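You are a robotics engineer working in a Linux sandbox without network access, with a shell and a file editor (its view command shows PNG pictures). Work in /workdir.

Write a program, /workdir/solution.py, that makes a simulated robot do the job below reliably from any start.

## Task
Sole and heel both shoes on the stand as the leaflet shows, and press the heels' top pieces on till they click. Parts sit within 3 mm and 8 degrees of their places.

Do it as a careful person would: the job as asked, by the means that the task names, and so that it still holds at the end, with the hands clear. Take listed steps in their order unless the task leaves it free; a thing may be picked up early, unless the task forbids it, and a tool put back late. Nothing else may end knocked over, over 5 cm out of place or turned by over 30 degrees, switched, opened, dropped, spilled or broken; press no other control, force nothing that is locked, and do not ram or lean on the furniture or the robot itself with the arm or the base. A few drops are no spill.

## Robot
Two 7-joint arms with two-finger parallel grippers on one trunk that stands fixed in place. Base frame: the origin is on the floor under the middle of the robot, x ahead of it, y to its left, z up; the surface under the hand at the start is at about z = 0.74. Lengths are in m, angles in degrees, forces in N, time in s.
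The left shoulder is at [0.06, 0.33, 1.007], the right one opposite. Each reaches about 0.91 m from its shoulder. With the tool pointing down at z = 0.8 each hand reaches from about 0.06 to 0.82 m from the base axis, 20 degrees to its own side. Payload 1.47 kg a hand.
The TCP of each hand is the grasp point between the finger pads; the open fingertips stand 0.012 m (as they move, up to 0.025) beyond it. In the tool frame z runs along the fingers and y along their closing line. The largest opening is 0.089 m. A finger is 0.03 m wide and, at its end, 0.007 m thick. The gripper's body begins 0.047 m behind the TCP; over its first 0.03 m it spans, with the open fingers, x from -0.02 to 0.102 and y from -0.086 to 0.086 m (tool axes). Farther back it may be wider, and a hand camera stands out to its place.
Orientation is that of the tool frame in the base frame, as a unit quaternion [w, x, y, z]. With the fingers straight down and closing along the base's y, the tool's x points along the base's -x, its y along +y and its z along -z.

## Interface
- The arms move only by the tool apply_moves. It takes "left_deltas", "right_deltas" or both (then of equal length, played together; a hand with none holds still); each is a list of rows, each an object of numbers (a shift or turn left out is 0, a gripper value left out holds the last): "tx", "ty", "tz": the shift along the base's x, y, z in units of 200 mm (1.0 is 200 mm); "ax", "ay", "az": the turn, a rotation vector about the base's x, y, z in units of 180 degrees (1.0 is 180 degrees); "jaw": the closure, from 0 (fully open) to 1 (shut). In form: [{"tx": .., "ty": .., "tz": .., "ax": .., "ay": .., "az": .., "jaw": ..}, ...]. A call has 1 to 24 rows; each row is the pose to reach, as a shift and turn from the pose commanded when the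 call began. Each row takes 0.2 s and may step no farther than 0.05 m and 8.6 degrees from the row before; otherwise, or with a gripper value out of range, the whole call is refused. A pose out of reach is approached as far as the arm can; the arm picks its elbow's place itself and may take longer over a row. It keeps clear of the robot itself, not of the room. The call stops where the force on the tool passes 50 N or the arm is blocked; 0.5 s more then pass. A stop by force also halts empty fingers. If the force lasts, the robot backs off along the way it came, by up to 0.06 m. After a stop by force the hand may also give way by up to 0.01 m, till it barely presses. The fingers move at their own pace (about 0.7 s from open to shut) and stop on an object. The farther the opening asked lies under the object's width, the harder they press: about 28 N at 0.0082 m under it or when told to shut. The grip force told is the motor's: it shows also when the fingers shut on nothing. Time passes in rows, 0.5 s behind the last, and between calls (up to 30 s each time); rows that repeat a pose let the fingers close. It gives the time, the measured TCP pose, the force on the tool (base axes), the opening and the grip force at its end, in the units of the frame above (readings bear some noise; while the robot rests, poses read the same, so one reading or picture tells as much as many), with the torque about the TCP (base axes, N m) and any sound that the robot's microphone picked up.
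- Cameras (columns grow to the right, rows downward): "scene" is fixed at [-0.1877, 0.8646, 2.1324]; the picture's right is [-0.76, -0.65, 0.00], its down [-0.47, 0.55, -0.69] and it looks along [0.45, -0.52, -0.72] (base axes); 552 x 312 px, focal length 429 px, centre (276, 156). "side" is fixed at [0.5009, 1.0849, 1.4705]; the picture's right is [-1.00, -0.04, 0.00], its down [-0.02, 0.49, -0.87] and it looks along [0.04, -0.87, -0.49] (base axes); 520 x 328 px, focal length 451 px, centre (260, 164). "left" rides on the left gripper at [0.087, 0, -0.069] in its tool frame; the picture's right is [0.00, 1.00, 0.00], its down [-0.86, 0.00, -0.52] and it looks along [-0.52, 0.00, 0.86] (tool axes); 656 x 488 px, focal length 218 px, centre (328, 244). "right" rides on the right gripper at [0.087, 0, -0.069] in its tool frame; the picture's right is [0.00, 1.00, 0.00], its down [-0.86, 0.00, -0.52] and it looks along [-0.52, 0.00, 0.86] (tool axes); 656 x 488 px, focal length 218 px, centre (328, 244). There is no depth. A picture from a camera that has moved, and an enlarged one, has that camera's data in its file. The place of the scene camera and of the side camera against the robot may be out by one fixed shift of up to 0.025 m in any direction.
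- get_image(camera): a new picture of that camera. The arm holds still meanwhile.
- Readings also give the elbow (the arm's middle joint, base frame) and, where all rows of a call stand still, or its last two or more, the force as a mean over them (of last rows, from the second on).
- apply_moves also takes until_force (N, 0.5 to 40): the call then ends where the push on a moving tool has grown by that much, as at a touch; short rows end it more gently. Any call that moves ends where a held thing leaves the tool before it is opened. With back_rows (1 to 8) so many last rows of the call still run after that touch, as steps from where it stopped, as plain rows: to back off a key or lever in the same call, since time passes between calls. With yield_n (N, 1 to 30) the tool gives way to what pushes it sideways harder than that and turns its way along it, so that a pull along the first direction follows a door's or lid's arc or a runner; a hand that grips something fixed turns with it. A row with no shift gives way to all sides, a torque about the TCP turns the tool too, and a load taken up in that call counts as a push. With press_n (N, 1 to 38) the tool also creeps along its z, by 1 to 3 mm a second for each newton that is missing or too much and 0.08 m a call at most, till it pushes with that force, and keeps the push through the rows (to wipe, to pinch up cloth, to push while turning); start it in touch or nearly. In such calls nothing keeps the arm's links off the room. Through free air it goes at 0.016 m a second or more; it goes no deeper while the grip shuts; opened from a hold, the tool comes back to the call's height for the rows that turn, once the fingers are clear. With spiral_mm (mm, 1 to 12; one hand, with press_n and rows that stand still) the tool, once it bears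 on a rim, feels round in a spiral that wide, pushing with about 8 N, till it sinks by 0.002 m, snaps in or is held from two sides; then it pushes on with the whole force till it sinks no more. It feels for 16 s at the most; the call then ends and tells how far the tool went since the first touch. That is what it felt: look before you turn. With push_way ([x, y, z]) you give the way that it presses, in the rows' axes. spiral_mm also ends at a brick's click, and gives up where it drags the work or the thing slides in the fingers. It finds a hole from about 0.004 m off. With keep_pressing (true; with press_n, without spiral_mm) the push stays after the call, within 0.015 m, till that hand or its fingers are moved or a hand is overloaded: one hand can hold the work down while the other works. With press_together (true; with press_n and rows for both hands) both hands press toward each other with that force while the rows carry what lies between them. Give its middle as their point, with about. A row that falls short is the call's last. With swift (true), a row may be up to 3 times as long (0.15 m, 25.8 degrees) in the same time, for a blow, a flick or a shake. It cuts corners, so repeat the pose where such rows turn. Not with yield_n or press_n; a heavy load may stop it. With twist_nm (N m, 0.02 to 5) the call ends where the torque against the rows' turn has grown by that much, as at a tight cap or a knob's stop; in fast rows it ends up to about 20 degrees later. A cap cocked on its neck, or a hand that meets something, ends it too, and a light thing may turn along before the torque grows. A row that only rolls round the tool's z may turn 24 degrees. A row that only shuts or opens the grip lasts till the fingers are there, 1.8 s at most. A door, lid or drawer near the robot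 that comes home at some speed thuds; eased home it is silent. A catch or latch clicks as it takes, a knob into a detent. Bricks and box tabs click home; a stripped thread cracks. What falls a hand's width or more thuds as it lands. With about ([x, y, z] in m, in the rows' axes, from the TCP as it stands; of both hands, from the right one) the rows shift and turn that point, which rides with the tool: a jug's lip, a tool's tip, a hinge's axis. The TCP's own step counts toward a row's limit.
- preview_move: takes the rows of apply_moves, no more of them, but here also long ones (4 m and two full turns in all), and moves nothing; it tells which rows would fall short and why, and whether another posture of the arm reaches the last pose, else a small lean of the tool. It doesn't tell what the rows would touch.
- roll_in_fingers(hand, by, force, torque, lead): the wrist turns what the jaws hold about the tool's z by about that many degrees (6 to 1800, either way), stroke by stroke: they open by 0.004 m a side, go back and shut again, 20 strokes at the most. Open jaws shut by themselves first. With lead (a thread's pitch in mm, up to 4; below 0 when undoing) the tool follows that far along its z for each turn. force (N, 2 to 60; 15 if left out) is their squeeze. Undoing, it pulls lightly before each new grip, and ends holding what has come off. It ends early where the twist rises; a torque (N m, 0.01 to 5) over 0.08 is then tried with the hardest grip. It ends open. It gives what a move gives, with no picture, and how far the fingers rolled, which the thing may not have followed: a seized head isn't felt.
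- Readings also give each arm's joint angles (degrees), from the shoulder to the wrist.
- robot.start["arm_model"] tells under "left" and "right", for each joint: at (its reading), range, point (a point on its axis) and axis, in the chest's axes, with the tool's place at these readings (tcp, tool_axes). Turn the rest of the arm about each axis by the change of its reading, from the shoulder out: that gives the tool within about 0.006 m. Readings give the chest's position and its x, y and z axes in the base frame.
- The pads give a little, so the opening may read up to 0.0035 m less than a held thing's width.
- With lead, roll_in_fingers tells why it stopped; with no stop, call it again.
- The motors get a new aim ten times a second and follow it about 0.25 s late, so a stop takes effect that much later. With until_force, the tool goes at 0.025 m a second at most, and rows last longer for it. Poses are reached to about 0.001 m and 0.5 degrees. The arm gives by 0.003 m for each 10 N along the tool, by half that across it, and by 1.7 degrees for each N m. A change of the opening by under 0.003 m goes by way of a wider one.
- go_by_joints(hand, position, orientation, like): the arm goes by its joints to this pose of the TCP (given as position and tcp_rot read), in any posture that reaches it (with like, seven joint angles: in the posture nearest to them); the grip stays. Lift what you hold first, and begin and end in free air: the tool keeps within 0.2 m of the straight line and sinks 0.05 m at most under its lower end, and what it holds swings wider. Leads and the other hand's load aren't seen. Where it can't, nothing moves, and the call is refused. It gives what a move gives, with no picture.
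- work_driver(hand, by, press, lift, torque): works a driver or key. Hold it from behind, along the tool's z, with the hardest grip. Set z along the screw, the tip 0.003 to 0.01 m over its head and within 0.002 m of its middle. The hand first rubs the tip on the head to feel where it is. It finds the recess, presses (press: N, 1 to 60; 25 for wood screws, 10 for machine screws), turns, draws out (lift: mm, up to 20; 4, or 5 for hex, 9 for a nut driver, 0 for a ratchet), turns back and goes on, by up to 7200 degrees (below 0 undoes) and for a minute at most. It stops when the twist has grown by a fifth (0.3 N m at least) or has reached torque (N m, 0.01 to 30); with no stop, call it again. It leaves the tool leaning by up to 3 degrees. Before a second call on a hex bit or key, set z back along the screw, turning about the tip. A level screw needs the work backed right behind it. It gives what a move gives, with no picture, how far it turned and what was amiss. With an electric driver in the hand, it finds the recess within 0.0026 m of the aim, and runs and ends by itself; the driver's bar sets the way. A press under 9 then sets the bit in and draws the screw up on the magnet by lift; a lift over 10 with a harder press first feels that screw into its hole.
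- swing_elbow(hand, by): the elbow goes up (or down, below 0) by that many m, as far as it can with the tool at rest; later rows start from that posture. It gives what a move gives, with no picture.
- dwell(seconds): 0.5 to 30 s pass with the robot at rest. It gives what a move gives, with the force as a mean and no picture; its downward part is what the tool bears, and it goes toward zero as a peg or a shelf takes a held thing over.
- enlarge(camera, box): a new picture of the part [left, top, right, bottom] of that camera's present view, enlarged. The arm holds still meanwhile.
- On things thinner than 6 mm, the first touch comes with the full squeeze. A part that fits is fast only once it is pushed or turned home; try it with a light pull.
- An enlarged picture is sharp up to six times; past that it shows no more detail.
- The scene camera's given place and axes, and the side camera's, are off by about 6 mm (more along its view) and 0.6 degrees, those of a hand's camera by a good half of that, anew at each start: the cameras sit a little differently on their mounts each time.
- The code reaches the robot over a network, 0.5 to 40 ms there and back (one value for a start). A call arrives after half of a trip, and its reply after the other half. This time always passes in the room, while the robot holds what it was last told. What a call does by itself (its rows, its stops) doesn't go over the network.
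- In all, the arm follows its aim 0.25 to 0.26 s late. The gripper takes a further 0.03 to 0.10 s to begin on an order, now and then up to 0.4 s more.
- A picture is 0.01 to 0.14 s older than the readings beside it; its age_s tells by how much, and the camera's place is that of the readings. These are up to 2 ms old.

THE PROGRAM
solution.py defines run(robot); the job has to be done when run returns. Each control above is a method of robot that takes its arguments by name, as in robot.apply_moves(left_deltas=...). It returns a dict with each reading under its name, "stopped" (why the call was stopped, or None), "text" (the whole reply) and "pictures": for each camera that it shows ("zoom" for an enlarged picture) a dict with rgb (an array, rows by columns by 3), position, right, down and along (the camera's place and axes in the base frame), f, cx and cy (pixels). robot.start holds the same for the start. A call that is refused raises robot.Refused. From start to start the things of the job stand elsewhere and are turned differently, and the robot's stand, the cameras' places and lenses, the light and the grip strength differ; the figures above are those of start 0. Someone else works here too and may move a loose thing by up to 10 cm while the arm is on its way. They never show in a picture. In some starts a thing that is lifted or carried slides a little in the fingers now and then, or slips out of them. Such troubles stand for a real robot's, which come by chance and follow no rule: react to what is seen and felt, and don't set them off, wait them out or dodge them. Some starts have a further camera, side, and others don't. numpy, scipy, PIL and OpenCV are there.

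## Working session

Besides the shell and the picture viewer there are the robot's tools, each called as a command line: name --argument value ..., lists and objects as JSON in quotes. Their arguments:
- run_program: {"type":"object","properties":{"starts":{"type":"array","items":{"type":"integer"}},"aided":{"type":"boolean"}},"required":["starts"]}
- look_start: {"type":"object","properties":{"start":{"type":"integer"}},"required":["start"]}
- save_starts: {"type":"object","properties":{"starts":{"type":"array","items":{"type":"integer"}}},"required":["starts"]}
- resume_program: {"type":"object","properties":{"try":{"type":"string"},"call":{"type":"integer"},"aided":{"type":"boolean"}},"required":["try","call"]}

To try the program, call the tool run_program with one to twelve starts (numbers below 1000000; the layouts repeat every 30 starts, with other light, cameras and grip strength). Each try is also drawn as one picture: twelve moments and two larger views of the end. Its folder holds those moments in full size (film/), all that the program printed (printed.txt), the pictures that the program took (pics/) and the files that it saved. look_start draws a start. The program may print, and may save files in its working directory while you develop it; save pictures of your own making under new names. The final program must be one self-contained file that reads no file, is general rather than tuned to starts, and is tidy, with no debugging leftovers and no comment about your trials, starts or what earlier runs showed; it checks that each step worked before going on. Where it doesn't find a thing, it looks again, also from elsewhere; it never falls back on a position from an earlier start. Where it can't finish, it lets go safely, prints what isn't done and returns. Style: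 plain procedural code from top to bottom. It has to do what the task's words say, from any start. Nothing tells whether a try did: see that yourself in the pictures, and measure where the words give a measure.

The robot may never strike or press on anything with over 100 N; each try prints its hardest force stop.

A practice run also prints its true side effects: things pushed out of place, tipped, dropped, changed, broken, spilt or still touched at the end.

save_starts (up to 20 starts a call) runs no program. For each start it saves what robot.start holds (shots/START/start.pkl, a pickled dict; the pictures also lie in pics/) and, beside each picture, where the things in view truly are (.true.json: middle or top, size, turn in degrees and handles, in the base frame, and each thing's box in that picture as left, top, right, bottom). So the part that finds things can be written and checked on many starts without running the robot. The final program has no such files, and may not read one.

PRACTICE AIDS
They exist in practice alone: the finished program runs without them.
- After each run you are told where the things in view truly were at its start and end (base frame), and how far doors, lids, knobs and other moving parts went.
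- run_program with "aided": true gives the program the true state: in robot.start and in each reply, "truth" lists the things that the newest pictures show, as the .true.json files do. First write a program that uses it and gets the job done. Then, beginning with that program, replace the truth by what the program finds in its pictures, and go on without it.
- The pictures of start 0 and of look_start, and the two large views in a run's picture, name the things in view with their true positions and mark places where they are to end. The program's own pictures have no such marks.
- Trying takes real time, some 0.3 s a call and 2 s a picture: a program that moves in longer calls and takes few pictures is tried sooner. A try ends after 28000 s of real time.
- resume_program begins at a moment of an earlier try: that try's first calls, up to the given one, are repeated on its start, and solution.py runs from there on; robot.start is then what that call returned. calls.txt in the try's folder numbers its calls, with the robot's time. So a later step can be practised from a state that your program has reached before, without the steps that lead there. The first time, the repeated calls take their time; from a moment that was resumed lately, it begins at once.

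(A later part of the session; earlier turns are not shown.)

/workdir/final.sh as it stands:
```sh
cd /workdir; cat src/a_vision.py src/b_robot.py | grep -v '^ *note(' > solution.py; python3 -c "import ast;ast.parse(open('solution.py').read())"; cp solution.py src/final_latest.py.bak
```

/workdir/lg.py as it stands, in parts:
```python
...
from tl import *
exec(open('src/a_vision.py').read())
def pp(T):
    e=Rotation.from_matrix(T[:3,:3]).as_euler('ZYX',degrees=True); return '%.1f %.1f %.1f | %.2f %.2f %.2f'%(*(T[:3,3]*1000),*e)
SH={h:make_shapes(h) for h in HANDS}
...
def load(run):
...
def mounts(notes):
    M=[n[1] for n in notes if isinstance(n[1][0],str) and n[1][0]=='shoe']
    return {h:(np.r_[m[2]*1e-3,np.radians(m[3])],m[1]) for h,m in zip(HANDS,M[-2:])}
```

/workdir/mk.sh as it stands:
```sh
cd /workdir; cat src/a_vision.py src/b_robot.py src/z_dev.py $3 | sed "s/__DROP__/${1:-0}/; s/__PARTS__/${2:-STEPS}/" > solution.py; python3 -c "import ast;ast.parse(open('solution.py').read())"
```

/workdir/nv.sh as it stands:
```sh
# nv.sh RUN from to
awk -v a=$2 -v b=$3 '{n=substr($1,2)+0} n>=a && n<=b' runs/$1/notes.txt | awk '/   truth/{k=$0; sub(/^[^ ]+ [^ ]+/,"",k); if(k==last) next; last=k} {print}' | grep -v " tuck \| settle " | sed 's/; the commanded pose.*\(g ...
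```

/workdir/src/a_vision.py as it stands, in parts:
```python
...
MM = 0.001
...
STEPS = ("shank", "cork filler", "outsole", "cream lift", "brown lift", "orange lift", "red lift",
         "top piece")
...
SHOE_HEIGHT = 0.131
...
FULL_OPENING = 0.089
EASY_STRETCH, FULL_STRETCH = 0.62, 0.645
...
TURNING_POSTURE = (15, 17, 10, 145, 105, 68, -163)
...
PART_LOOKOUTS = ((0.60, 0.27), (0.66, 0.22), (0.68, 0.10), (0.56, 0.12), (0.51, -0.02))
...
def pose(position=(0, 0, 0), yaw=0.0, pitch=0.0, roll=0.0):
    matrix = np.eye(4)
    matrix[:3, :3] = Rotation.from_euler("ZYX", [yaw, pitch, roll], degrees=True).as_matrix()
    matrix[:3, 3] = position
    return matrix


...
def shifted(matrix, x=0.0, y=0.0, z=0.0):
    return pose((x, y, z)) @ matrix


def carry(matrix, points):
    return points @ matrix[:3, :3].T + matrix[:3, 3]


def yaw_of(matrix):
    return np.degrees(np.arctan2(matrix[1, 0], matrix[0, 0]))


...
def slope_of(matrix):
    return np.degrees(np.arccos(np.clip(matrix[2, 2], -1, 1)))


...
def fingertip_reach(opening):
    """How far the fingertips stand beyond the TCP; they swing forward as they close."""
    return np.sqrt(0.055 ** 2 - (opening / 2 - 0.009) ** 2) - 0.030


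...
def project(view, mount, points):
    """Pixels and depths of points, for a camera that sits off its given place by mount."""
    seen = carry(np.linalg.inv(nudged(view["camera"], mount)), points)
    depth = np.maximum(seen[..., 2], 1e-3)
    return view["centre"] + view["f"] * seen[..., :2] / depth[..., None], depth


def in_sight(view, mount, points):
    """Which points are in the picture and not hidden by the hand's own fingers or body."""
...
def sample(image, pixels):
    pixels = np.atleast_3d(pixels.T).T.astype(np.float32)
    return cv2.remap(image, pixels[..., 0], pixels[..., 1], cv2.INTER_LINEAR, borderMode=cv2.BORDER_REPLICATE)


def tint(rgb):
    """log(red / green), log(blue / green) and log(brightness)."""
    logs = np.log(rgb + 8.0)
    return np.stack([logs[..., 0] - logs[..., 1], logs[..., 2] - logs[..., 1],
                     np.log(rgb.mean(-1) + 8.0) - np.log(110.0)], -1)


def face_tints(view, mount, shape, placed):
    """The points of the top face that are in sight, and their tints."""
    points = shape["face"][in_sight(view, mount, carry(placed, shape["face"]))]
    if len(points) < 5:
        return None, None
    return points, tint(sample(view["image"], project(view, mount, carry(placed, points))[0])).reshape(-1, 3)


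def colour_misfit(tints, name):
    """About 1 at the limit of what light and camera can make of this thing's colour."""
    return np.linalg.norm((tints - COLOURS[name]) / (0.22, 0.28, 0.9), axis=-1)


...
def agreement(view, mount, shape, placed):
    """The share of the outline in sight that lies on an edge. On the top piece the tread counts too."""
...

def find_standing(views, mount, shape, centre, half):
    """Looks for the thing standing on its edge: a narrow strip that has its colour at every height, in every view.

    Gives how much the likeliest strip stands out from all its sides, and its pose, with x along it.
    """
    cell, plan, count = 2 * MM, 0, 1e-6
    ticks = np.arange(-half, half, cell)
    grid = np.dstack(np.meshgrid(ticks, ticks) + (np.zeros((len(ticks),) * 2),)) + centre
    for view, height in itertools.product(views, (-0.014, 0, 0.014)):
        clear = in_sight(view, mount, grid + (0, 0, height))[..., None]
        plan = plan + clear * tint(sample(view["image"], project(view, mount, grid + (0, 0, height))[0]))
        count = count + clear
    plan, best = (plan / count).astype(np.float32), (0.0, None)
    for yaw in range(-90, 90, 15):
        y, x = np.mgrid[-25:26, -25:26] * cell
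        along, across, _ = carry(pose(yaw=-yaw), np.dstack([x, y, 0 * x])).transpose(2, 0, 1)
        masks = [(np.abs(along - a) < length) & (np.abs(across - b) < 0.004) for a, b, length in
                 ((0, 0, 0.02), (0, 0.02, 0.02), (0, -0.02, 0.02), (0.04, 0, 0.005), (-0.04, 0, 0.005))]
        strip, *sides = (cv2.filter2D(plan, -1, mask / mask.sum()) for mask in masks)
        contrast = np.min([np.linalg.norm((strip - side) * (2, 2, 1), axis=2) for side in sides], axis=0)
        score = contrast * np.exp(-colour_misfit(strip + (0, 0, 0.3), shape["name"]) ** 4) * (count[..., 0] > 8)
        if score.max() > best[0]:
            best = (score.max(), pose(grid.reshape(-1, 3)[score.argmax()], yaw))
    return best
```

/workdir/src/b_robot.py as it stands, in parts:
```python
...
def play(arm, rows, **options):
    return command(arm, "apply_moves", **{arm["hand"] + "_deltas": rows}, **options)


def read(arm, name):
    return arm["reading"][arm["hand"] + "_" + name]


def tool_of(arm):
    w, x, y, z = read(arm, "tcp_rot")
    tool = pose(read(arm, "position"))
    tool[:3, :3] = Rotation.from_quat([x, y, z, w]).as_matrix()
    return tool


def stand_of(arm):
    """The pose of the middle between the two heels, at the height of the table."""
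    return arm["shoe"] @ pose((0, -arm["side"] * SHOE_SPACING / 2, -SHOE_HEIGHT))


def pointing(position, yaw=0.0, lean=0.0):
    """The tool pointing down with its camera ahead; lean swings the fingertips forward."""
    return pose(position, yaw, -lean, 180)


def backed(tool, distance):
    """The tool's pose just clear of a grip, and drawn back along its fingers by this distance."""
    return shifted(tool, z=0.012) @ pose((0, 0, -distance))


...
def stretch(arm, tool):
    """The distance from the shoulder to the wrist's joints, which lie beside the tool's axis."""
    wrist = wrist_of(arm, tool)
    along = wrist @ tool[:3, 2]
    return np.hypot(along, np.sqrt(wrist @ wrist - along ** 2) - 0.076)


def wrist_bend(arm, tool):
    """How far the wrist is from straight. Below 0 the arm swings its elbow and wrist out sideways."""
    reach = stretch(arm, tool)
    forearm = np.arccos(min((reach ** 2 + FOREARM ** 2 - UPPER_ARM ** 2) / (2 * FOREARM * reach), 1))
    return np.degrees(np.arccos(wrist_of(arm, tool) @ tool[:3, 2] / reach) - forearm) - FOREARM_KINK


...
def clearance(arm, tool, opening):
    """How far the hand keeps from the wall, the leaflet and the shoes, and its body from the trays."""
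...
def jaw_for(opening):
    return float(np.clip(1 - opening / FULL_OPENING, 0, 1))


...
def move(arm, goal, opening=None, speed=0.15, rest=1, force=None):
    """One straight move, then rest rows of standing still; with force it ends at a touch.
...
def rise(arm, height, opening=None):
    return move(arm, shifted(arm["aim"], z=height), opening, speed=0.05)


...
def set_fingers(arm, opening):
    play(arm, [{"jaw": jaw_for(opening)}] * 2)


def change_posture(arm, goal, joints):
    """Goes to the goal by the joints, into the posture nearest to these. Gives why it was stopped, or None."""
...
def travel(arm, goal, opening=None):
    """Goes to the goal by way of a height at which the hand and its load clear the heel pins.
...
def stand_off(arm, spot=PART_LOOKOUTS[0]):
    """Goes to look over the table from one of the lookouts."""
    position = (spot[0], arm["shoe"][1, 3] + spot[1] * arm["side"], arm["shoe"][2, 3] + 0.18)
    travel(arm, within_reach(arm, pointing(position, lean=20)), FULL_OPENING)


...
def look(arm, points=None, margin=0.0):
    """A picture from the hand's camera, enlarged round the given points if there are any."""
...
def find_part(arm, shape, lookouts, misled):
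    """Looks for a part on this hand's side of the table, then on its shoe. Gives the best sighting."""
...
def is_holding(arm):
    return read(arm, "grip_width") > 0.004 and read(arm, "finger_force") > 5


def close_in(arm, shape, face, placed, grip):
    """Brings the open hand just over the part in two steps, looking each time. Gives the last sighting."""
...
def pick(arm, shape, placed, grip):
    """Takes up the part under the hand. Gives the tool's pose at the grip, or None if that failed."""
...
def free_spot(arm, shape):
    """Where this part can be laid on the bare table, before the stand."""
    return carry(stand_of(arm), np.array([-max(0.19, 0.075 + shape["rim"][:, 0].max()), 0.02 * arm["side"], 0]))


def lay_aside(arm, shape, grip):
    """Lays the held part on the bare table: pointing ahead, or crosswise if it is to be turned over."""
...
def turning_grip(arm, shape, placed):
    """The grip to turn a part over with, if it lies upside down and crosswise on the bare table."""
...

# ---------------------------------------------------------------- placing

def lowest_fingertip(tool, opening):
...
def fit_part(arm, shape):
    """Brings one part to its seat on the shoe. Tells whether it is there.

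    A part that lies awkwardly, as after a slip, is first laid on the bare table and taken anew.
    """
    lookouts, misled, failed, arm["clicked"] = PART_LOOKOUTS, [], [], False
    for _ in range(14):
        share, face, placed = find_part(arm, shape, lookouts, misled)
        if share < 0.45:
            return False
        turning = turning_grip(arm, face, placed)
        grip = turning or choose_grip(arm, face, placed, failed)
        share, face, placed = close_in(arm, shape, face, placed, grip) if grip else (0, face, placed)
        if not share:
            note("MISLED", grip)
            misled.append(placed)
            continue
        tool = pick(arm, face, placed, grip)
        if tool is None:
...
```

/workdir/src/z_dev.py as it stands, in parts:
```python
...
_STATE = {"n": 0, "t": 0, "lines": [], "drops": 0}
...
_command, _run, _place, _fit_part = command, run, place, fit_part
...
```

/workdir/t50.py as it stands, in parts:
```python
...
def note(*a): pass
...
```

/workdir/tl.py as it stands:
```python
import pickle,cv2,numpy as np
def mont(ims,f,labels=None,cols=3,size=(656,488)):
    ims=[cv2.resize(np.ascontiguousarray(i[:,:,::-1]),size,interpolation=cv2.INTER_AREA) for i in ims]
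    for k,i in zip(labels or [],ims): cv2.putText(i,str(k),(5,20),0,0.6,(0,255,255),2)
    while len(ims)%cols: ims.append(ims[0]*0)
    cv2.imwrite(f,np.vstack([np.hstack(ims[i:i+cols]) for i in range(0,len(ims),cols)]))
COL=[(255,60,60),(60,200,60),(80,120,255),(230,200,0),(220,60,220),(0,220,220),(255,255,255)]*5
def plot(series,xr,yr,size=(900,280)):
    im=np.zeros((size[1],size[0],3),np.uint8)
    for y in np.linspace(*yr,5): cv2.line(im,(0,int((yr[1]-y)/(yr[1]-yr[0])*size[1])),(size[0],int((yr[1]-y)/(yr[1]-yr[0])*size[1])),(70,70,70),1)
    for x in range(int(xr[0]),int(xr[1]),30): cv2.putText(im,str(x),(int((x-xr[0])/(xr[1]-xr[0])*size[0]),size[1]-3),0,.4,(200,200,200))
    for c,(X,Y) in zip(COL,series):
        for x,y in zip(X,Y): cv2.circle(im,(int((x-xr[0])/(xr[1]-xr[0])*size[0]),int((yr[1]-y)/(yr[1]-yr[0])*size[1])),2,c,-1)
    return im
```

```bash
cd /workdir; python3 - <<'E'
s=open('src/a_vision.py').read()
s=s[:s.index('def find_standing')]+'''def standing_places(views, mount, shape, centre, half):
    """Where the thing may stand on its edge: narrow strips that have its colour at every height, in every view.

    Gives the three likeliest as level poses with x along the strip.
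    """
    cell, plan, count = 2 * MM, 0, 1e-6
    ticks = np.arange(-half, half, cell)
    grid = np.dstack(np.meshgrid(ticks, ticks) + (np.zeros((len(ticks),) * 2),)) + centre
    for view, height in itertools.product(views, (-0.014, 0, 0.014)):
        clear = in_sight(view, mount, grid + (0, 0, height))[..., None]
        tints = tint(sample(view["image"], project(view, mount, grid + (0, 0, height))[0]))
        match = np.exp(-colour_misfit(tints + (0, 0, 0.3), shape["name"]) ** 4)
        plan, count = plan + clear * np.dstack([tints, match]), count + clear
    plan, yaws, scores, found = (plan / count).astype(np.float32), range(-90, 90, 15), [], []
    y, x = np.mgrid[-25:26, -25:26] * cell
    for yaw in yaws:
        along, across, _ = carry(pose(yaw=-yaw), np.dstack([x, y, 0 * x])).transpose(2, 0, 1)
        masks = [(np.abs(along - a) < length) & (np.abs(across - b) < 0.004) for a, b, length in
                 ((0, 0, 0.02), (0, 0.02, 0.02), (0, -0.02, 0.02), (0.042, 0, 0.005), (-0.042, 0, 0.005))]
        strip, *sides = (cv2.filter2D(plan, -1, mask / mask.sum()) for mask in masks)
        contrast = np.min([np.linalg.norm((strip - side) * (2, 2, 1, 0), axis=2) for side in sides], axis=0)
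        scores.append(contrast * strip[..., 3] * (count[..., 0] > 8))
    turns, scores, places = np.argmax(scores, axis=0).ravel(), np.max(scores, axis=0).ravel(), grid.reshape(-1, 3)
    while len(found) < 3 and scores.max() > 0.15:
        found.append(pose(places[scores.argmax()], yaws[turns[scores.argmax()]]))
        note("standing", found[-1], float(scores.max()))
        scores[np.linalg.norm(places - found[-1][:3, 3], axis=1) < 0.04] = 0
    return found
'''
open('src/a_vision.py','w').write(s)
E
cat > t63.py <<'E'
from lg import *
import lg
out=[]
lg.note=lambda a,T,s: out.append('%.2f(%.0f %.0f %.0f)'%(s,*(T[:2,3]*1000),yaw_of(T)))
for run,a,b,c in (('040_start46',376,447,(0.789,-0.271,0.773,70)),('040_start145',730,860,(0.591,0.274,0.773,-72))):
    views,notes,calls=load(run); M=mounts(notes)
    N=[n for n in range(a,b) if n in views and calls[n][1]=='get_image']
    print(c)
    for i in (0,):
        V=[views[n] for n in N[i:i+5]]; h=V[0]['hand']; m,shoe=M[h]; side=1 if h=='left' else -1
        centre=shoe[:3,3]+(0.05,0.22*side,0.032-SHOE_HEIGHT); print(pp(shoe))
        for name in STEPS:
            out.clear(); standing_places(V,m,SH[h][name],centre,0.3); print('  ',name,out)
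E
python3 t63.py
```

```text
(0.789, -0.271, 0.773, 70)
589.7 -45.4 871.1 | 0.06 0.03 -0.01
   shank ['0.15(870 -227 -45)']
   cork filler ['0.20(788 -263 60)']
   outsole ['0.34(880 -341 -15)', '0.33(896 -385 -45)', '0.30(888 -223 -60)']
   cream lift ['0.31(856 -399 -75)', '0.28(794 -203 75)', '0.25(896 -177 -45)']
   brown lift ['0.27(628 -285 -90)', '0.27(576 -273 45)', '0.25(598 -315 -15)']
   orange lift ['0.87(782 -277 75)']
   red lift ['0.41(608 -283 30)']
   top piece ['0.35(896 -385 -45)', '0.35(878 -339 -15)', '0.26(862 -195 75)']
(0.591, 0.274, 0.773, -72)
590.3 74.7 871.2 | -0.07 -0.03 -0.01
   shank ['0.19(642 99 -60)', '0.15(682 91 30)']
   cork filler []
   outsole ['0.83(590 275 -75)', '0.16(762 73 -45)']
   cream lift ['0.34(574 249 75)', '0.30(568 401 75)', '0.29(568 345 -75)']
   brown lift ['0.15(622 87 15)']
   orange lift []
   red lift []
   top piece ['0.74(590 275 -75)']
```

```bash
cd /workdir; python3 - <<'E'
s=open('src/b_robot.py').read()
new='''def stroke_across(arm, standing, middle):
    """The tool's poses before and after a push across a standing part, toward the middle if there is room."""
    inward = 1 if (middle - standing[:3, 3]) @ standing[:3, 1] > 0 else -1
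    for way, lean, yaw in itertools.product((inward, -inward), (0, 15, 30), (0, 50, -50)):
        tool = pointing(standing[:3, 3], yaw, lean) @ pose((0, 0, -fingertip_reach(0) - 0.006))
        start, end = (shifted(tool, *way * distance * standing[:3, 1]) for distance in (-0.04, 0.02))
        if all(min(clearance(arm, stop, 0)) > 0.005 and stretch(arm, stop) < FULL_STRETCH and wrist_bend(arm, stop) > 0
               for stop in [shifted(low, z=z) for low in (start, end) for z in (0, 0.04)]):
            return start, end
    return None


def push_over(arm, shape, pushed):
    """Looks for the part standing on its edge, elsewhere than pushed before, and tips it onto a face."""
    views, middle = [], carry(stand_of(arm), np.array([0.05, 0.28 * arm["side"], 0.032]))
    for spot in PART_LOOKOUTS[::-1]:
        stand_off(arm, spot)
        views.append(look(arm))
    for standing in standing_places(views, arm["mount"], shape, middle, 0.3):
        stroke = stroke_across(arm, standing, middle)
        if stroke and all(np.linalg.norm((standing - other)[:2, 3]) > 0.01 for other in pushed):
            pushed.append(standing)
            start, end = stroke
            if not (travel(arm, shifted(start, z=0.04), 0) or move(arm, start, speed=0.025, force=3)):
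                move(arm, end, speed=0.025, force=3)
            note("PUSHED", start, end, tool_of(arm), read(arm, "contact_force"))
            rise(arm, 0.04)
            return True
    return False


# ---------------------------------------------------------------- placing
'''
s=s.replace('# ---------------------------------------------------------------- placing\n',new)
s=s.replace('''    lookouts, misled, failed, arm["clicked"] = PART_LOOKOUTS, [], [], False
    for _ in range(14):
        share, face, placed = find_part(arm, shape, lookouts, misled)
        if share < 0.45:
            return False
''','''    lookouts, misled, failed, pushed, arm["clicked"] = PART_LOOKOUTS, [], [], [], False
    for _ in range(20):
        share, face, placed = find_part(arm, shape, lookouts, misled)
        if share < 0.45:
            if not push_over(arm, shape, pushed):
                return False
            misled = []
            continue
''')
open('src/b_robot.py','w').write(s)
E
cat > src/x_stand.py <<'E'


def place(arm, shape, held):
    rng = _STATE["rng"]
    if shape["name"] not in _PARTS or _STATE["drops"] >= _DROP:
        return _place(arm, shape, held)
    _STATE["drops"] += 1
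    if _STATE["drops"] == 1:
        _STATE["home"] = arm["aim"] @ held
    fake = dict(shape, upside_down=True)
    lean = np.degrees(np.arcsin(tool_of(arm)[2, 0]))
    lay_aside(arm, fake, (0, 0, lean, False))
    share, face, placed = find_part(arm, shape, PART_LOOKOUTS[::-1], [])
    grip = turning_grip(arm, fake, placed)
    share, face, placed = close_in(arm, shape, face, placed, grip)
    tool = pick(arm, shape, placed, grip) if share else None
    if tool is not None and is_holding(arm):
        held = np.linalg.inv(tool) @ placed
        goal = pointing(free_spot(arm, shape) + (0, 0, 0.048), -90 * arm["side"], 54)
        goal = shifted(goal, z=free_spot(arm, shape)[2] - carry(goal @ held, shape["rim"])[:, 2].min())
        change_posture(arm, shifted(goal, z=0.06), TURNING_POSTURE)
        move(arm, goal, speed=0.025, force=3)
        part = tool_of(arm) @ held @ pose((0, 0, -shape["thickness"] / 2))
        set_fingers(arm, FULL_OPENING)
        move(arm, backed(arm["aim"], 0.06), speed=0.05)
        move(arm, pointing(arm["aim"][:3, 3] + (0, 0, 0.12), yaw_of(goal), 20))
        top = carry(part, shape["rim"])[:, 2].max()
        goal = pointing((*part[:2, 3], top + 0.008), 0, 0)
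        note("TEST STAND", part, goal)
        stand_off(arm, PART_LOOKOUTS[-1])
        if rng.uniform() < 0.85:
            travel(arm, shifted(goal, z=0.04), 0.05)
            move(arm, goal, speed=0.025, force=4)
            play(arm, [{"jaw": jaw_for(w)} for w in (0.012, 0, 0)])
            rise(arm, 0.03)
            for _ in range(100):
                spot = carry(stand_of(arm), np.array([rng.uniform(-0.15, 0.2), arm["side"] * rng.uniform(0.13, 0.42), 0]))
                there = pointing((*spot[:2], goal[2, 3]), rng.uniform(-90, 90))
                if min(clearance(arm, there, 0.04)) > 0.01 and stretch(arm, shifted(there, z=0.06)) < EASY_STRETCH:
                    break
            travel(arm, shifted(there, z=0.04))
            move(arm, shifted(there, z=-0.002), speed=0.008, force=2)
            set_fingers(arm, 0.04)
            rise(arm, 0.04)
            note("TEST DROP", there)
    raise _Again
E
sh mk.sh 1 '("cork filler","cream lift","brown lift","orange lift","red lift","top piece")' src/x_stand.py
```

```text
(no output)
```

run_program --starts '[46,145,82]' --aided true

```text
start 46: the program ran to its end; ended at 3605 s after 2603 calls; force stops 0; side effects: none; picture: runs/041_start46/film.png
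truly, at the start (base frame, m): blue shank middle [0.715, -0.4, 0.757], turned -12.0 degrees; right-foot cork filler middle [0.606, -0.377, 0.757], turned -12.0 degrees; right-foot treaded outsole middle [0.651, -0.199, 0.758], turned -12.0 degrees; cream heel lift middle [0.674, -0.308, 0.758], turned -12.0 degrees; brown heel lift middle [0.514, -0.274, 0.758], turned -12.0 degrees; orange heel lift middle [0.756, -0.326, 0.758], turned -12.0 degrees; red heel lift middle [0.596, -0.292, 0.758], turned -12.0 degrees; blue shank middle [0.734, 0.403, 0.757], turned -3.0 degrees; left-foot cork filler middle [0.622, 0.409, 0.757], turned -3.0 degrees; left-foot treaded outsole middle [0.62, 0.226, 0.758], turned -3.0 degrees; cream heel lift middle [0.588, 0.329, 0.758], turned -3.0 degrees; brown heel lift middle [0.753, 0.321, 0.758], turned -3.0 degrees; orange heel lift middle [0.508, 0.333, 0.758], turned -3.0 degrees; red heel lift middle [0.673, 0.325, 0.758], turned -3.0 degrees; black heel top piece middle [0.503, -0.355, 0.759], turned -12.0 degrees; black heel top piece middle [0.516, 0.414, 0.759], turned -3.0 degrees
truly, at the end (base frame, m): right-foot cork filler middle [0.542, -0.294, 0.767], turned 49.0 degrees; right-foot treaded outsole middle [0.675, -0.046, 0.875], turned 0.0 degrees; cream heel lift middle [0.586, -0.045, 0.884], turned 0.0 degrees; brown heel lift middle [0.515, -0.288, 0.759], turned 1.0 degrees; orange heel lift middle [0.756, -0.326, 0.758], turned -12.0 degrees; red heel lift middle [0.596, -0.292, 0.758], turned -12.0 degrees; blue shank middle [0.662, 0.071, 0.868], turned 0.0 degrees; left-foot cork filler middle [0.742, 0.076, 0.868], turned 0.0 degrees; left-foot treaded outsole middle [0.675, 0.076, 0.875],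 turned 0.0 degrees; cream heel lift middle [0.685, 0.316, 0.794], turned 149.0 degrees; brown heel lift middle [0.753, 0.321, 0.758], turned -3.0 degrees; orange heel lift middle [0.508, 0.333, 0.758], turned -3.0 degrees; red heel lift middle [0.673, 0.325, 0.758], turned -3.0 degrees; black heel top piece middle [0.502, -0.355, 0.759], turned -13.0 degrees; black heel top piece middle [0.516, 0.414, 0.759], turned -3.0 degrees; right-foot parts board middle [0.638, -0.282, 0.747], turned -102.0 degrees
#1078 1607s FAILED right cork filler
#1876 2638s FAILED left cream lift
#2600 3599s FAILED right brown lift
Both shoes are soled and heeled.
cpu 1271 elbow -0.3433

start 145: the program crashed; ended at 3092 s after 2108 calls; force stops 0; side effects: none; picture: runs/041_start145/film.png
truly, at the start (base frame, m): blue shank middle [0.657, -0.41, 0.757], turned -11.0 degrees; right-foot cork filler middle [0.547, -0.39, 0.757], turned -11.0 degrees; right-foot treaded outsole middle [0.587, -0.211, 0.758], turned -11.0 degrees; cream heel lift middle [0.613, -0.319, 0.758], turned -11.0 degrees; brown heel lift middle [0.452, -0.289, 0.758], turned -11.0 degrees; orange heel lift middle [0.695, -0.335, 0.758], turned -11.0 degrees; red heel lift middle [0.535, -0.305, 0.758], turned -11.0 degrees; blue shank middle [0.819, 0.423, 0.757], turned 1.0 degrees; left-foot cork filler middle [0.707, 0.421, 0.757], turned 1.0 degrees; left-foot treaded outsole middle [0.717, 0.238, 0.758], turned 1.0 degrees; cream heel lift middle [0.678, 0.339, 0.758], turned 1.0 degrees; brown heel lift middle [0.843, 0.342, 0.758], turned 1.0 degrees; orange heel lift middle [0.598, 0.338, 0.758], turned 1.0 degrees; red heel lift middle [0.763, 0.341, 0.758], turned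 1.0 degrees; black heel top piece middle [0.443, -0.37, 0.759], turned -11.0 degrees; black heel top piece middle [0.601, 0.419, 0.759], turned 1.0 degrees
truly, at the end (base frame, m): blue shank middle [0.662, -0.041, 0.868], turned 1.0 degrees; right-foot cork filler middle [0.742, -0.045, 0.868], turned 0.0 degrees; right-foot treaded outsole middle [0.675, -0.045, 0.875], turned 0.0 degrees; cream heel lift middle [0.586, -0.045, 0.884], turned 0.0 degrees; brown heel lift middle [0.587, -0.045, 0.893], turned 0.0 degrees; orange heel lift middle [0.588, -0.045, 0.902], turned 0.0 degrees; red heel lift middle [0.537, -0.302, 0.758], turned -11.0 degrees; blue shank middle [0.662, 0.071, 0.868], turned 1.0 degrees; left-foot cork filler middle [0.741, 0.075, 0.868], turned 0.0 degrees; left-foot treaded outsole middle [0.675, 0.076, 0.875], turned 0.0 degrees; cream heel lift middle [0.586, 0.075, 0.884], turned 0.0 degrees; brown heel lift middle [0.586, 0.075, 0.893], turned 0.0 degrees; orange heel lift middle [0.588, 0.075, 0.902], turned 0.0 degrees; red heel lift middle [0.458, 0.105, 0.744], turned 39.0 degrees; black heel top piece middle [0.444, -0.368, 0.759], turned -11.0 degrees; black heel top piece middle [0.602, 0.42, 0.759], turned 1.0 degrees
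#436 666s TEXT ['the right forearm leant on something, up to 27 N']
#437 670s TEXT ['the right forearm leant on something, up to 30 N']
cpu 578 elbow -0.3906
Traceback (most recent call last):
  File "solution.py", line 1349, in run
    _run(robot)
    ~~~~^^^^^^^
  File "solution.py", line 1237, in run
    done = find_shoe(arm) if name == "shoe" else fit_part(arm, arm["shapes"][name])
                                                 ~~~~~~~~^^^^^^^^^^^^^^^^^^^^^^^^^^
  File "solution.py", line 1337, in fit_part
    if not _fit_part(arm, shape):
           ~~~~~~~~~^^^^^^^^^^^^
  File "solution.py", line 1203, in fit_part
    place(arm, shape, np.linalg.inv(tool) @ placed)
    ~~~~~^^^^^^^^^^^^^^^^^^^^^^^^^^^^^^^^^^^^^^^^^^
  File "solution.py", line 1368, in place
    share, face, placed = close_in(arm, shape, face, placed, grip)
                          ~~~~~~~~^^^^^^^^^^^^^^^^^^^^^^^^^^^^^^^^
  File "solution.py", line 906, in close_in
    if not travel(arm, within_reach(arm, backed(tool_on(face, placed, grip), 0.068)), opening_for(face, grip)):
                                                ~~~~~~~^^^^^^^^^^^^^^^^^^^^
  File "solution.py", line 852, in tool_on
    number, turn, lean, tilts = grip
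    ^^^^^^^^^^^^^^^^^^^^^^^^^
TypeError: cannot unpack non-iterable NoneType object

start 82: the program ran to its end; ended at 4541 s after 2915 calls; force stops 0; side effects: none; picture: runs/041_start82/film.png
truly, at the start (base frame, m): blue shank middle [0.689, -0.412, 0.757], turned -16.0 degrees; right-foot cork filler middle [0.581, -0.382, 0.757], turned -16.0 degrees; right-foot treaded outsole middle [0.638, -0.208, 0.758], turned -16.0 degrees; cream heel lift middle [0.653, -0.318, 0.758], turned -16.0 degrees; brown heel lift middle [0.496, -0.273, 0.758], turned -16.0 degrees; orange heel lift middle [0.734, -0.341, 0.758], turned -16.0 degrees; red heel lift middle [0.577, -0.296, 0.758], turned -16.0 degrees; blue shank middle [0.82, 0.388, 0.757], turned -11.0 degrees; left-foot cork filler middle [0.711, 0.41, 0.757], turned -11.0 degrees; left-foot treaded outsole middle [0.682, 0.229, 0.758], turned -11.0 degrees; cream heel lift middle [0.665, 0.336, 0.758], turned -11.0 degrees; brown heel lift middle [0.827, 0.304, 0.758], turned -11.0 degrees; orange heel lift middle [0.587, 0.351, 0.758], turned -11.0 degrees; red heel lift middle [0.748, 0.32, 0.758], turned -11.0 degrees; black heel top piece middle [0.479, -0.353, 0.759], turned -16.0 degrees; black heel top piece middle [0.607, 0.43, 0.759], turned -11.0 degrees
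truly, at the end (base frame, m): right-foot cork filler middle [0.742, -0.045, 0.868], turned 0.0 degrees; right-foot treaded outsole middle [0.675, -0.045, 0.875], turned 0.0 degrees; cream heel lift middle [0.586, -0.045, 0.884], turned 0.0 degrees; brown heel lift middle [0.586, -0.045, 0.893], turned 0.0 degrees; orange heel lift middle [0.588, -0.045, 0.902], turned 0.0 degrees; red heel lift middle [0.589, -0.044, 0.911], turned 0.0 degrees; blue shank middle [0.662, 0.071, 0.868], turned 0.0 degrees; left-foot cork filler middle [0.742, 0.076, 0.868], turned 1.0 degrees; left-foot treaded outsole middle [0.675, 0.075, 0.875], turned 0.0 degrees; cream heel lift middle [0.585, 0.075, 0.884], turned 0.0 degrees; brown heel lift middle [0.586, 0.076, 0.893], turned 0.0 degrees; orange heel lift middle [0.588, 0.075, 0.902], turned 0.0 degrees; red heel lift middle [0.588, 0.075, 0.911], turned 0.0 degrees; black heel top piece middle [0.589, -0.045, 0.921], turned 0.0 degrees; black heel top piece middle [0.589, 0.075, 0.921], turned 0.0 degrees; right-foot parts board middle [0.62, -0.289, 0.747], turned -106.0 degrees
Both shoes are soled and heeled.
cpu 961 elbow -0.3423
```

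```bash
cd /workdir; sh final.sh; for r in 46 145 82; do echo == $r; grep -E "=====|TEST DROP|TEST STAND|PUSHED|FAILED|leant|MISLED|NOT P" runs/041_start$r/notes.txt | awk '{k=$3; if(k=="=====") printf "\n%s %s %s %s: ",$1,$4,$5,$6; else if(k=="TEST") printf "%s%s ",$4,$1; else if(k=="MISLED") printf "m "; else if (k=="NOT") printf "n%s ",substr($4,2,1); else printf "%s%s ",k,$1}'; echo; done
```

```text
== 46

#4 left shoe : 
#26 right shoe : 
#48 left shank : 
#75 right shank : 
#106 left cork filler: m 
#203 right cork filler: STAND#246 DROP#265 m m m m m m m m m m PUSHED#717 m m m m m m m m m FAILED#1078 
#1080 left outsole : 
#1113 right outsole : 
#1143 left cream lift: STAND#1182 DROP#1199 m m m m m m m m m PUSHED#1545 m m m m m m m m m m FAILED#1876 
#1877 right cream lift: 
#1948 left brown lift: 
#1948 right brown lift: m m m m PUSHED#2093 nI m nI m m PUSHED#2305 m m m m PUSHED#2474 m m m m FAILED#2600 
#2603 left orange lift: 
#2603 right orange lift: 
#2603 left red lift: 
#2603 right red lift: 
#2603 left top piece: 
#2603 right top piece: 
== 145

#5 left shoe : 
#30 right shoe : 
#53 left shank : 
#80 right shank : 
#111 left cork filler: m m m m PUSHED#352 
#389 right cork filler: STAND#435 TEXT#436 TEXT#437 DROP#453 
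#487 left outsole : 
#519 right outsole : 
#548 left cream lift: STAND#588 DROP#605 m m m m PUSHED#792 m m m m m m m m PUSHED#1100 
#1151 right cream lift: STAND#1192 DROP#1213 m PUSHED#1287 nI nL 
#1401 left brown lift: STAND#1444 DROP#1460 
#1500 right brown lift: STAND#1551 DROP#1570 m m m m PUSHED#1757 
#1828 left orange lift: STAND#1868 PUSHED#1905 
#1946 right orange lift: STAND#1983 DROP#2001 PUSHED#2036 
#2088 left red lift: 
== 82

#6 left shoe : 
#27 right shoe : 
#49 left shank : 
#78 right shank : 
#108 left cork filler: STAND#149 DROP#165 
#213 right cork filler: STAND#257 DROP#277 m m m m m m m m PUSHED#640 
#704 left outsole : 
#737 right outsole : 
#770 left cream lift: 
#841 right cream lift: STAND#882 DROP#902 m PUSHED#978 
#1033 left brown lift: STAND#1075 DROP#1091 m PUSHED#1156 
#1211 right brown lift: STAND#1253 DROP#1273 m m m PUSHED#1408 
#1477 left orange lift: STAND#1516 DROP#1532 
#1561 right orange lift: STAND#1605 DROP#1624 PUSHED#1659 
#1717 left red lift: STAND#1757 DROP#1772 m PUSHED#1831 
#1887 right red lift: STAND#1928 DROP#1947 PUSHED#1982 
#2035 left top piece: STAND#2077 DROP#2092 m m m m m m m PUSHED#2402 
#2511 right top piece: STAND#2552 DROP#2569 m m m m m PUSHED#2818 
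```

```bash
cd /workdir; for r in 46 145 82; do echo == $r; awk '/   truth/{t=$0; sub(/^[^ ]+ [^ ]+ +truth/,"",t); if(after){print "      after:" t; after=0}} /standing/{if(!s) print "  true:" t; s=1; print "   ",$1,$4,$5,$8,$NF} /PUSHED/{print "   ",$1,"PUSH",$4,$5,$6,"->",$11,$12,"got",$18,$19; after=1; s=0}' runs/041_start$r/notes.txt | sed 's/ heel / /; s/-foot//' | cut -c1-130; done
```

```text
== 46
  true: right cork filler [0.522, -0.32, 0.802] 77 90 [0.763, 0.841]
    #711 [745.8 -347.3 -15.0 0.1964
    #711 [787.8 0.7 0.0 0.1861
    #711 [519.8 -317.3 45.0 0.1842
    #717 PUSH [735.4 -386.0 802.5 -> [751.0 -328.0 got [751.2 -327.9
      after: right cork filler [0.522, -0.32, 0.802] 77 90 [0.763, 0.841]
  true: cream lift [0.685, 0.316, 0.794] 149 90 [0.763, 0.825]
    #1541 [490.2 360.8 60.0 0.3468
    #1541 [780.2 356.8 -60.0 0.2953
    #1541 [488.2 400.8 -75.0 0.2774
    #1545 PUSH [455.6 380.8 802.3 -> [507.6 350.8 got [507.4 350.7
      after: cream lift [0.685, 0.316, 0.794] 149 90 [0.763, 0.825]
  true: brown lift [0.509, -0.281, 0.758] 2 0 [0.754, 0.763]
    #2089 [509.8 -269.3 45.0 0.5117
    #2089 [493.8 -309.3 -75.0 0.2849
    #2089 [571.8 -303.3 -75.0 0.2713
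    #2093 PUSH [481.5 -241.0 802.5 -> [523.9 -283.5 got [524.1 -283.7
      after: brown lift [0.509, -0.281, 0.758] 2 0 [0.754, 0.763]
  true: brown lift [0.515, -0.288, 0.759] 1 14 [0.746, 0.771]
    #2300 [511.8 -273.3 45.0 0.5454
    #2300 [497.8 -311.3 -75.0 0.2736
    #2300 [587.8 -315.3 -15.0 0.2695
    #2305 PUSH [459.2 -321.7 802.5 -> [517.1 -306.2 got [517.2 -306.3
      after: brown lift [0.515, -0.288, 0.759] 1 14 [0.746, 0.771]
  true: brown lift [0.515, -0.288, 0.759] 1 14 [0.746, 0.771]
    #2468 [511.8 -271.3 45.0 0.5417
    #2468 [497.8 -309.3 -75.0 0.2939
    #2468 [591.8 -317.3 -15.0 0.2785
    #2474 PUSH [581.4 -356.0 802.5 -> [597.0 -298.0 got [597.2 -298.3
      after: brown lift [0.515, -0.288, 0.759] 1 14 [0.746, 0.771]
== 145
  true: left cork filler [0.405, 0.054, 0.743] 78 0 [0.74, 0.746]
    #349 [597.1 310.6 0.0 0.2456
    #349 [611.1 362.6 -15.0 0.2429
    #349 [789.1 26.6 0.0 0.2286
    #352 PUSH [597.1 350.6 802.5 -> [597.1 290.6 got [596.6 290.3
      after: left cork filler [0.743, 0.075, 0.889] 0 0 [0.886, 0.892]
  true: cream lift [0.655, 0.273, 0.782] -89 93 [0.746, 0.817]
    #788 [575.1 368.6 60.0 0.4141
    #788 [655.1 280.6 75.0 0.3549
    #788 [571.1 408.6 75.0 0.3189
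    #792 PUSH [540.5 388.6 802.5 -> [592.5 358.6 got [592.7 358.7
      after: cream lift [0.655, 0.273, 0.782] -89 93 [0.746, 0.817]
  true: cream lift [0.655, 0.273, 0.782] -89 93 [0.746, 0.817]
    #1096 [575.1 368.6 60.0 0.4155
    #1096 [655.1 280.6 75.0 0.3606
    #1096 [571.1 408.6 75.0 0.3115
    #1100 PUSH [693.8 270.2 802.5 -> [635.8 285.8 got [636.2 285.5
      after: cream lift [0.622, 0.279, 0.755] -20 172 [0.745, 0.764]
  true: cream lift [0.508, -0.341, 0.777] -108 90 [0.746, 0.808]
    #1283 [492.5 -346.7 0.0 0.6817
    #1283 [728.5 -304.7 -90.0 0.2436
    #1283 [720.5 -262.7 -60.0 0.2284
    #1287 PUSH [492.5 -386.7 802.1 -> [492.5 -326.7 got [492.4 -326.6
      after: cream lift [0.503, -0.332, 0.762] 72 22 [0.742, 0.782]
  true: brown lift [0.344, 0.018, 0.769] 180 90 [0.74, 0.798]
    #1751 [356.5 17.3 -15.0 0.6596
    #1751 [570.5 -296.7 -90.0 0.2512
    #1751 [528.5 -320.7 -45.0 0.201
    #1757 PUSH [366.9 55.9 802.1 -> [351.3 -2.1 got [351.8 -2.1
      after: brown lift [0.344, -0.01, 0.744] -180 180 [0.74, 0.749]
  true: orange lift [0.4, 0.014, 0.769] 1 90 [0.74, 0.799]
    #1900 [403.1 14.6 0.0 1.164
    #1905 PUSH [403.1 -25.4 802.5 -> [403.1 34.6 got [403.2 34.5
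      after: orange lift [0.399, 0.045, 0.744] -88 180 [0.74, 0.749]
  true: orange lift [0.479, -0.22, 0.775] -129 90 [0.746, 0.805]
    #2032 [476.5 -220.7 60.0 0.6099
    #2036 PUSH [441.9 -200.7 802.1 -> [493.8 -230.7 got [493.6 -230.0
      after: orange lift [0.5, -0.229, 0.755] -19 170 [0.746, 0.764]
== 82
  true: right cork filler [0.645, -0.278, 0.784] 28 90 [0.746, 0.823]
    #636 [645.0 -279.9 0.0 0.4398
    #636 [725.0 -359.9 -15.0 0.1969
    #636 [803.0 10.1 45.0 0.1721
    #640 PUSH [645.0 -319.9 802.3 -> [645.0 -259.9 got [644.8 -259.9
      after: right cork filler [0.644, -0.244, 0.766] 89 21 [0.746, 0.785]
  true: cream lift [0.674, -0.329, 0.776] -13 90 [0.746, 0.806]
    #972 [669.0 -329.9 -15.0 0.5831
    #972 [847.0 -411.9 -75.0 0.3041
    #972 [773.0 -243.9 75.0 0.2955
    #978 PUSH [658.6 -368.5 802.3 -> [674.2 -310.5 got [674.2 -310.4
      after: cream lift [0.68, -0.29, 0.755] -17 9 [0.746, 0.765]
  true: brown lift [0.479, 0.416, 0.77] -119 90 [0.74, 0.801]
    #1152 [479.9 413.8 75.0 0.7186
    #1152 [609.9 391.8 0.0 0.1619
    #1156 PUSH [441.3 424.1 802.5 -> [499.3 408.6 got [499.4 408.1
      after: brown lift [0.505, 0.402, 0.744] 153 0 [0.74, 0.749]
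  true: brown lift [0.344, 0.018, 0.769] -180 90 [0.74, 0.798]
    #1403 [369.0 16.1 -15.0 0.3071
    #1403 [609.0 -295.9 -90.0 0.2362
    #1403 [567.0 -313.9 -45.0 0.2034
    #1408 PUSH [379.3 54.8 802.3 -> [363.8 -3.2 got [363.7 -3.7
      after: brown lift [0.337, -0.019, 0.744] 175 180 [0.74, 0.749]
  true: orange lift [0.53, -0.207, 0.775] -161 90 [0.746, 0.805]
    #1655 [527.0 -207.9 15.0 0.6471
    #1659 PUSH [516.6 -169.2 802.3 -> [532.2 -227.2 got [532.4 -227.2
      after: orange lift [0.544, -0.237, 0.754] -73 173 [0.745, 0.764]
  true: red lift [0.46, 0.314, 0.768] 96 90 [0.74, 0.797]
    #1827 [459.9 315.8 -90.0 1.133
    #1831 PUSH [419.9 315.8 802.5 -> [479.9 315.8 got [479.2 316.5
      after: red lift [0.489, 0.317, 0.744] -173 180 [0.74, 0.749]
  true: red lift [0.529, -0.18, 0.774] -19 90 [0.746, 0.803]
    #1978 [525.0 -177.9 -15.0 0.7389
    #1982 PUSH [535.3 -139.2 802.3 -> [519.8 -197.2 got [520.1 -196.4
      after: red lift [0.522, -0.204, 0.755] -101 169 [0.746, 0.764]
  true: black top piece [0.44, 0.312, 0.768] 75 90 [0.74, 0.795]
    #2398 [443.9 309.8 -15.0 0.7792
    #2402 PUSH [433.6 271.1 802.5 -> [449.1 329.1 got [449.1 329.8
      after: black top piece [0.45, 0.345, 0.745] -106 180 [0.74, 0.749]
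  true: black top piece [0.442, 0.019, 0.765] 0 90 [0.74, 0.79]
    #2812 [445.0 14.1 0.0 0.5508
    #2812 [871.0 -351.9 -15.0 0.3176
    #2812 [881.0 -403.9 15.0 0.2579
    #2818 PUSH [445.0 54.1 802.3 -> [445.0 -5.9 got [445.8 -6.5
      after: black top piece [0.442, -0.011, 0.745] 0 180 [0.74, 0.749]
```

```bash
cd /workdir; cat > t64.py <<'E'
from lg import *
for run in ('041_start46','041_start145','041_start82'):
    views,notes,calls=load(run); part=None; ids=[]; out={}
    for n,it in notes:
        k=it[0] if isinstance(it[0],str) else ''
        if k=='=====': part=it[1][0]+' '+it[2]; ids=[]
        if k=='identify': ids.append((it[2],it[1])); ms=[]
        if k=='measure': ms.append((it[2],it[1]))
        if k=='MISLED':
            if ms and ids:
                near=[i for i in ids if np.linalg.norm((i[1]-ms[0][1])[:2,3])<0.025] or ids
                b=max(near,key=lambda i:i[0]); out.setdefault(part,[]).append('%.2f(%.0f %.0f %.0f s%.0f)>%s'%(b[0],*(b[1][:3,3]*1000),slope_of(b[1]),'/'.join('%.2f'%m[0] for m in ms)))
            else: out.setdefault(part,[]).append('nogrip %.2f'%max([i[0] for i in ids]+[0]))
            ids=[]
        if k=='grip': ids=[]
    print(run)
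    for p,o in out.items(): print('  ',p,' '.join(o[:9]))
E
python3 t64.py; sh nv.sh 041_start145 128 200 140 | head -50
```

```text
041_start46
   l cork filler 0.74(414 -2 764 s15)>0.33
   r cork filler 0.59(528 -24 768 s24)>0.00 nogrip 0.59 nogrip 0.64 0.56(586 -63 924 s35)>0.00 nogrip 0.61 nogrip 0.55 0.54(586 -41 911 s44)>0.00 0.54(536 61 767 s19)>0.00 0.63(528 -24 770 s25)>0.00
   l cream lift nogrip 0.58 0.57(771 380 732 s0)>0.00 0.53(575 413 752 s0)>0.00 0.55(730 229 765 s0)>0.00 0.51(499 203 756 s0)>0.52 0.56(732 201 790 s0)>0.46 0.48(759 254 750 s0)>0.00 nogrip 0.58 nogrip 0.56
   r brown lift 0.84(518 -276 763 s0)>0.87/0.56 0.58(642 -317 749 s18)>0.51 0.58(748 -381 769 s6)>0.32 0.61(745 -383 760 s0)>0.42 0.60(745 -383 760 s0)>0.39 0.55(509 -258 766 s16)>0.13 0.53(515 -232 756 s13)>0.48 0.60(747 -374 778 s23)>0.31 0.53(509 -258 764 s16)>0.27
041_start145
   l cork filler 0.55(586 90 916 s33)>0.00 0.51(505 42 744 s17)>0.00 0.46(581 67 909 s44)>0.47 0.47(521 -6 753 s10)>0.00
   l cream lift 0.60(655 419 766 s0)>0.57 0.49(846 253 767 s8)>0.00 0.48(842 230 781 s0)>0.37 0.48(675 269 772 s18)>0.31 0.54(655 418 767 s0)>0.52 0.60(591 219 733 s8)>0.00 0.49(661 376 752 s4)>0.41 0.52(684 300 750 s29)>0.35 0.47(847 226 767 s0)>0.54
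   r cream lift 0.55(505 -360 764 s20)>0.35
   r brown lift 0.64(693 -395 750 s6)>0.57 0.52(449 -306 763 s11)>0.36 0.50(640 -323 764 s18)>0.51 0.48(589 -310 741 s5)>0.52
041_start82
   r cork filler 0.75(650 -287 754 s17)>0.00 0.73(647 -281 771 s25)>0.00 nogrip 0.76 0.55(587 -63 925 s35)>0.00 nogrip 0.76 0.57(503 -9 752 s18)>0.00 nogrip 0.73 nogrip 0.74
   r cream lift 0.49(673 -334 766 s19)>0.38
   l brown lift 0.58(478 417 766 s11)>0.52
   r brown lift 0.58(725 -405 748 s0)>0.49 0.55(629 -316 768 s7)>0.53 0.52(485 -295 756 s14)>0.52
   l red lift 0.57(464 314 774 s14)>0.00
   l top piece nogrip 0.54 0.62(455 286 802 s39)>0.00 0.40(677 99 749 s17)>0.67 0.54(645 78 934 s16)>0.60 nogrip 0.56 nogrip 0.56 nogrip 0.56
   r top piece 0.60(646 -46 940 s21)>0.54 0.52(650 -44 916 s0)>0.71 nogrip 0.60 nogrip 0.60 nogrip 0.60
#129 190s laid [0.49, 0.19, 0.12] [400.3 36.5 765.9 | 90 -20.1 180] [35, 25.7, 12.1, 118.2, -23.9, 54.1, 153.7]
#135 201s    truth left-foot cork filler [0.405, 0.054, 0.743] 78 0 [0.74, 0.746]
#136 201s identify [400.9 36.2 745.6 | 90.1 0 0] 1 
#140 209s measure [399.9 35.5 745.3 | 89.7 0 0] 1 
#142 210s measure [399.9 35.5 745.3 | 89.7 0 0] 0 
#148 220s identify [586 -15.1 757.6 | -179.3 10 -13.5] 0.3986 
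#149 220s identify [647.5 -5.5 759.6 | 6.7 -1.2 21.8] 0.3916 
#152 226s identify [567.2 7.7 754.3 | 170.5 4.5 -2.6] 0.4056 
#153 226s identify [519.4 -9.1 749 | 24.6 -10.4 -6.3] 0.4615 UNDERSIDE
#156 232s identify [553.2 56.3 763.3 | 161.7 -8.6 -14.6] 0.3916 UNDERSIDE
#157 232s identify [511.6 45 751.5 | 33.8 -3.5 10.5] 0.4851 
#160 238s identify [598 39.9 763.2 | 170.1 5.5 16.5] 0.3706 
#161 238s identify [608.3 338.6 760.6 | -167.1 0 0] 0.4056 
#164 244s identify [609.5 340.4 759.8 | -167.1 0 0] 0.3916 
#165 244s identify [622.8 100.9 759.1 | 157.2 -2.4 34] 0.4266 UNDERSIDE
#168 250s identify [591.4 83 886.1 | 13.1 -14.2 -8.5] 0.3706 UNDERSIDE
#169 250s identify [593.9 97 902.2 | 2.2 1 18.9] 0.3636 UNDERSIDE
#170 250s identify [599.5 105.9 929.4 | 7.7 -11.3 8.1] 0.3706 UNDERSIDE
#173 258s identify [579 74.9 881.3 | 24.8 -39.7 -9.4] 0.4825 UNDERSIDE
#174 258s identify [603.8 79 913.1 | 170.4 -14.5 -7.6] 0.4266 UNDERSIDE
#175 258s identify [601.7 80.3 929.8 | -172.4 27.7 -17.8] 0.4336 UNDERSIDE
#178 264s identify [586 90.2 916 | -65.1 31.4 -9.3] 0.5455 UNDERSIDE
#179 264s identify [586.2 93.8 923.9 | -67.5 32.2 -11.3] 0.5175 UNDERSIDE
#180 264s identify [593.1 91.4 923.2 | 170.5 -5.8 -9.7] 0.4406 UNDERSIDE
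#180 264s plan (0, 0, 20, True) -3.313 228
#183 274s measure [586 90.2 916 | -65.1 31.4 -9.3] 0 
#183 274s MISLED (0, 0, 20, True)
#187 280s identify [586.1 -20 753.9 | 157.6 2.9 -14.2] 0.3846 UNDERSIDE
#188 280s identify [627.9 -8.6 755 | 5.4 -8 19.6] 0.3357 
#191 286s identify [566.5 14.2 762.6 | 175.4 6.8 -4.3] 0.3427 
#192 286s identify [520.3 -7.5 752.3 | 25.3 -9.6 -6.2] 0.4406 UNDERSIDE
#195 292s identify [544.9 59.4 763.3 | 174.6 -6.4 -22.7] 0.4476 UNDERSIDE
#196 292s identify [504.9 41.6 743.6 | 26.5 -16.1 3.7] 0.507 UNDERSIDE
#199 298s identify [600.7 40.3 760.6 | 172 12.8 -3.4] 0.3497 
#200 298s identify [608.6 337.6 763 | -167.1 0 0] 0.3846 
```

```bash
cd /workdir; sh nv.sh 041_start145 352 375 140 | head -20; cat > t65.py <<'E'
from lg import *
views,notes,calls=load('041_start145'); M=mounts(notes); m=M['left'][0]; sh=SH['left']['cork filler']; T=pose((0.3999,0.0355,0.7453),89.7)
N=[135,136,140,142,159,163]
for n in N+[147,151,155]:
    v=views[n]; f,t=face_tints(v,m,sh,T)
    print(n,calls[n][1],np.round(v['camera'][:3,3],3),in_sight(v,m,carry(T,sh['points'])).mean(),None if t is None else (np.round(np.median(t,0),2),colour_misfit(np.median(t,0),'cork filler')),agreement(v,m,sh,T))
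mont([views[n]['rgb'] for n in N],'v/a.png',N,3,(492,366))
E
python3 t65.py
```

```text
#352 537s PUSHED [597.1 350.6 802.5 | 0 0 180] [597.1 290.6 802.5 | 0 0 180] [596.6 290.3 802.1 | -0.2 0.2 179.8] [-1.2, -0.1, 0.3]
#357 543s identify [585.3 -15.5 757.4 | 159.2 2.1 -16.4] 0.3916 UNDERSIDE
#358 543s identify [628.5 -9.7 754.1 | 5.5 -7.8 19.6] 0.3427 
#359 543s identify [406.7 -58 743 | 83.2 0.7 -0.2] 0.8252 
#359 543s plan (0, 0, 20, False) -8.076 285
#364 556s measure [409.4 -56.5 746.7 | 82.5 0 0] 1 
#366 558s measure [409.2 -56.7 746.2 | 82.5 0 0] 1 
#368 562s down [-0.32, -0.36, -0.38]
#369 563s grip 0.05471 0.055 22.5 [-1.7, -0.3, 2.5] [-0.02, -0.76, 1.22] [31.9, 39.1, 25.4, 99.2, -32.7, 64.5, 156.4]
#375 574s travel None [4.2, 43.5, 30.2, 73.6, -39.7, 56.2, 55.8]
135 get_image [0.568 0.055 1.146] 1.0 (array([ 0.27, -0.53,  0.04]), np.float64(0.5295698821983027)) 0.8811188811188811
136 enlarge [0.568 0.055 1.146] 1.0 (array([ 0.28, -0.53,  0.15]), np.float64(0.5235087940583367)) 0.3006993006993007
140 enlarge [ 0.401 -0.112  0.836] 1.0 (array([ 0.27, -0.52,  0.21]), np.float64(0.5557603725442966)) 1.0
142 enlarge [ 0.4   -0.085  0.797] 1.0 (array([-0.08, -0.07,  0.24]), np.float64(2.794923822001767)) 0.1888111888111888
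159 get_image [0.618 0.195 1.146] 0.6223776223776224 (array([-0.09, -0.08,  0.17]), np.float64(2.7870983056381307)) 0.0
163 get_image [0.567 0.055 1.146] 1.0 (array([-0.09, -0.08,  0.13]), np.float64(2.7762695121938084)) 0.013986013986013986
147 get_image [0.658 0.345 1.144] 0.5174825174825175 (array([-0.09, -0.08,  0.16]), np.float64(2.7741710463515568)) 0.013513513513513514
151 get_image [0.718 0.294 1.145] 0.0 None 0.0
155 get_image [0.738 0.176 1.146] 1.0 (array([-0.09, -0.08,  0.23]), np.float64(2.784124558702362)) 0.055944055944055944
```

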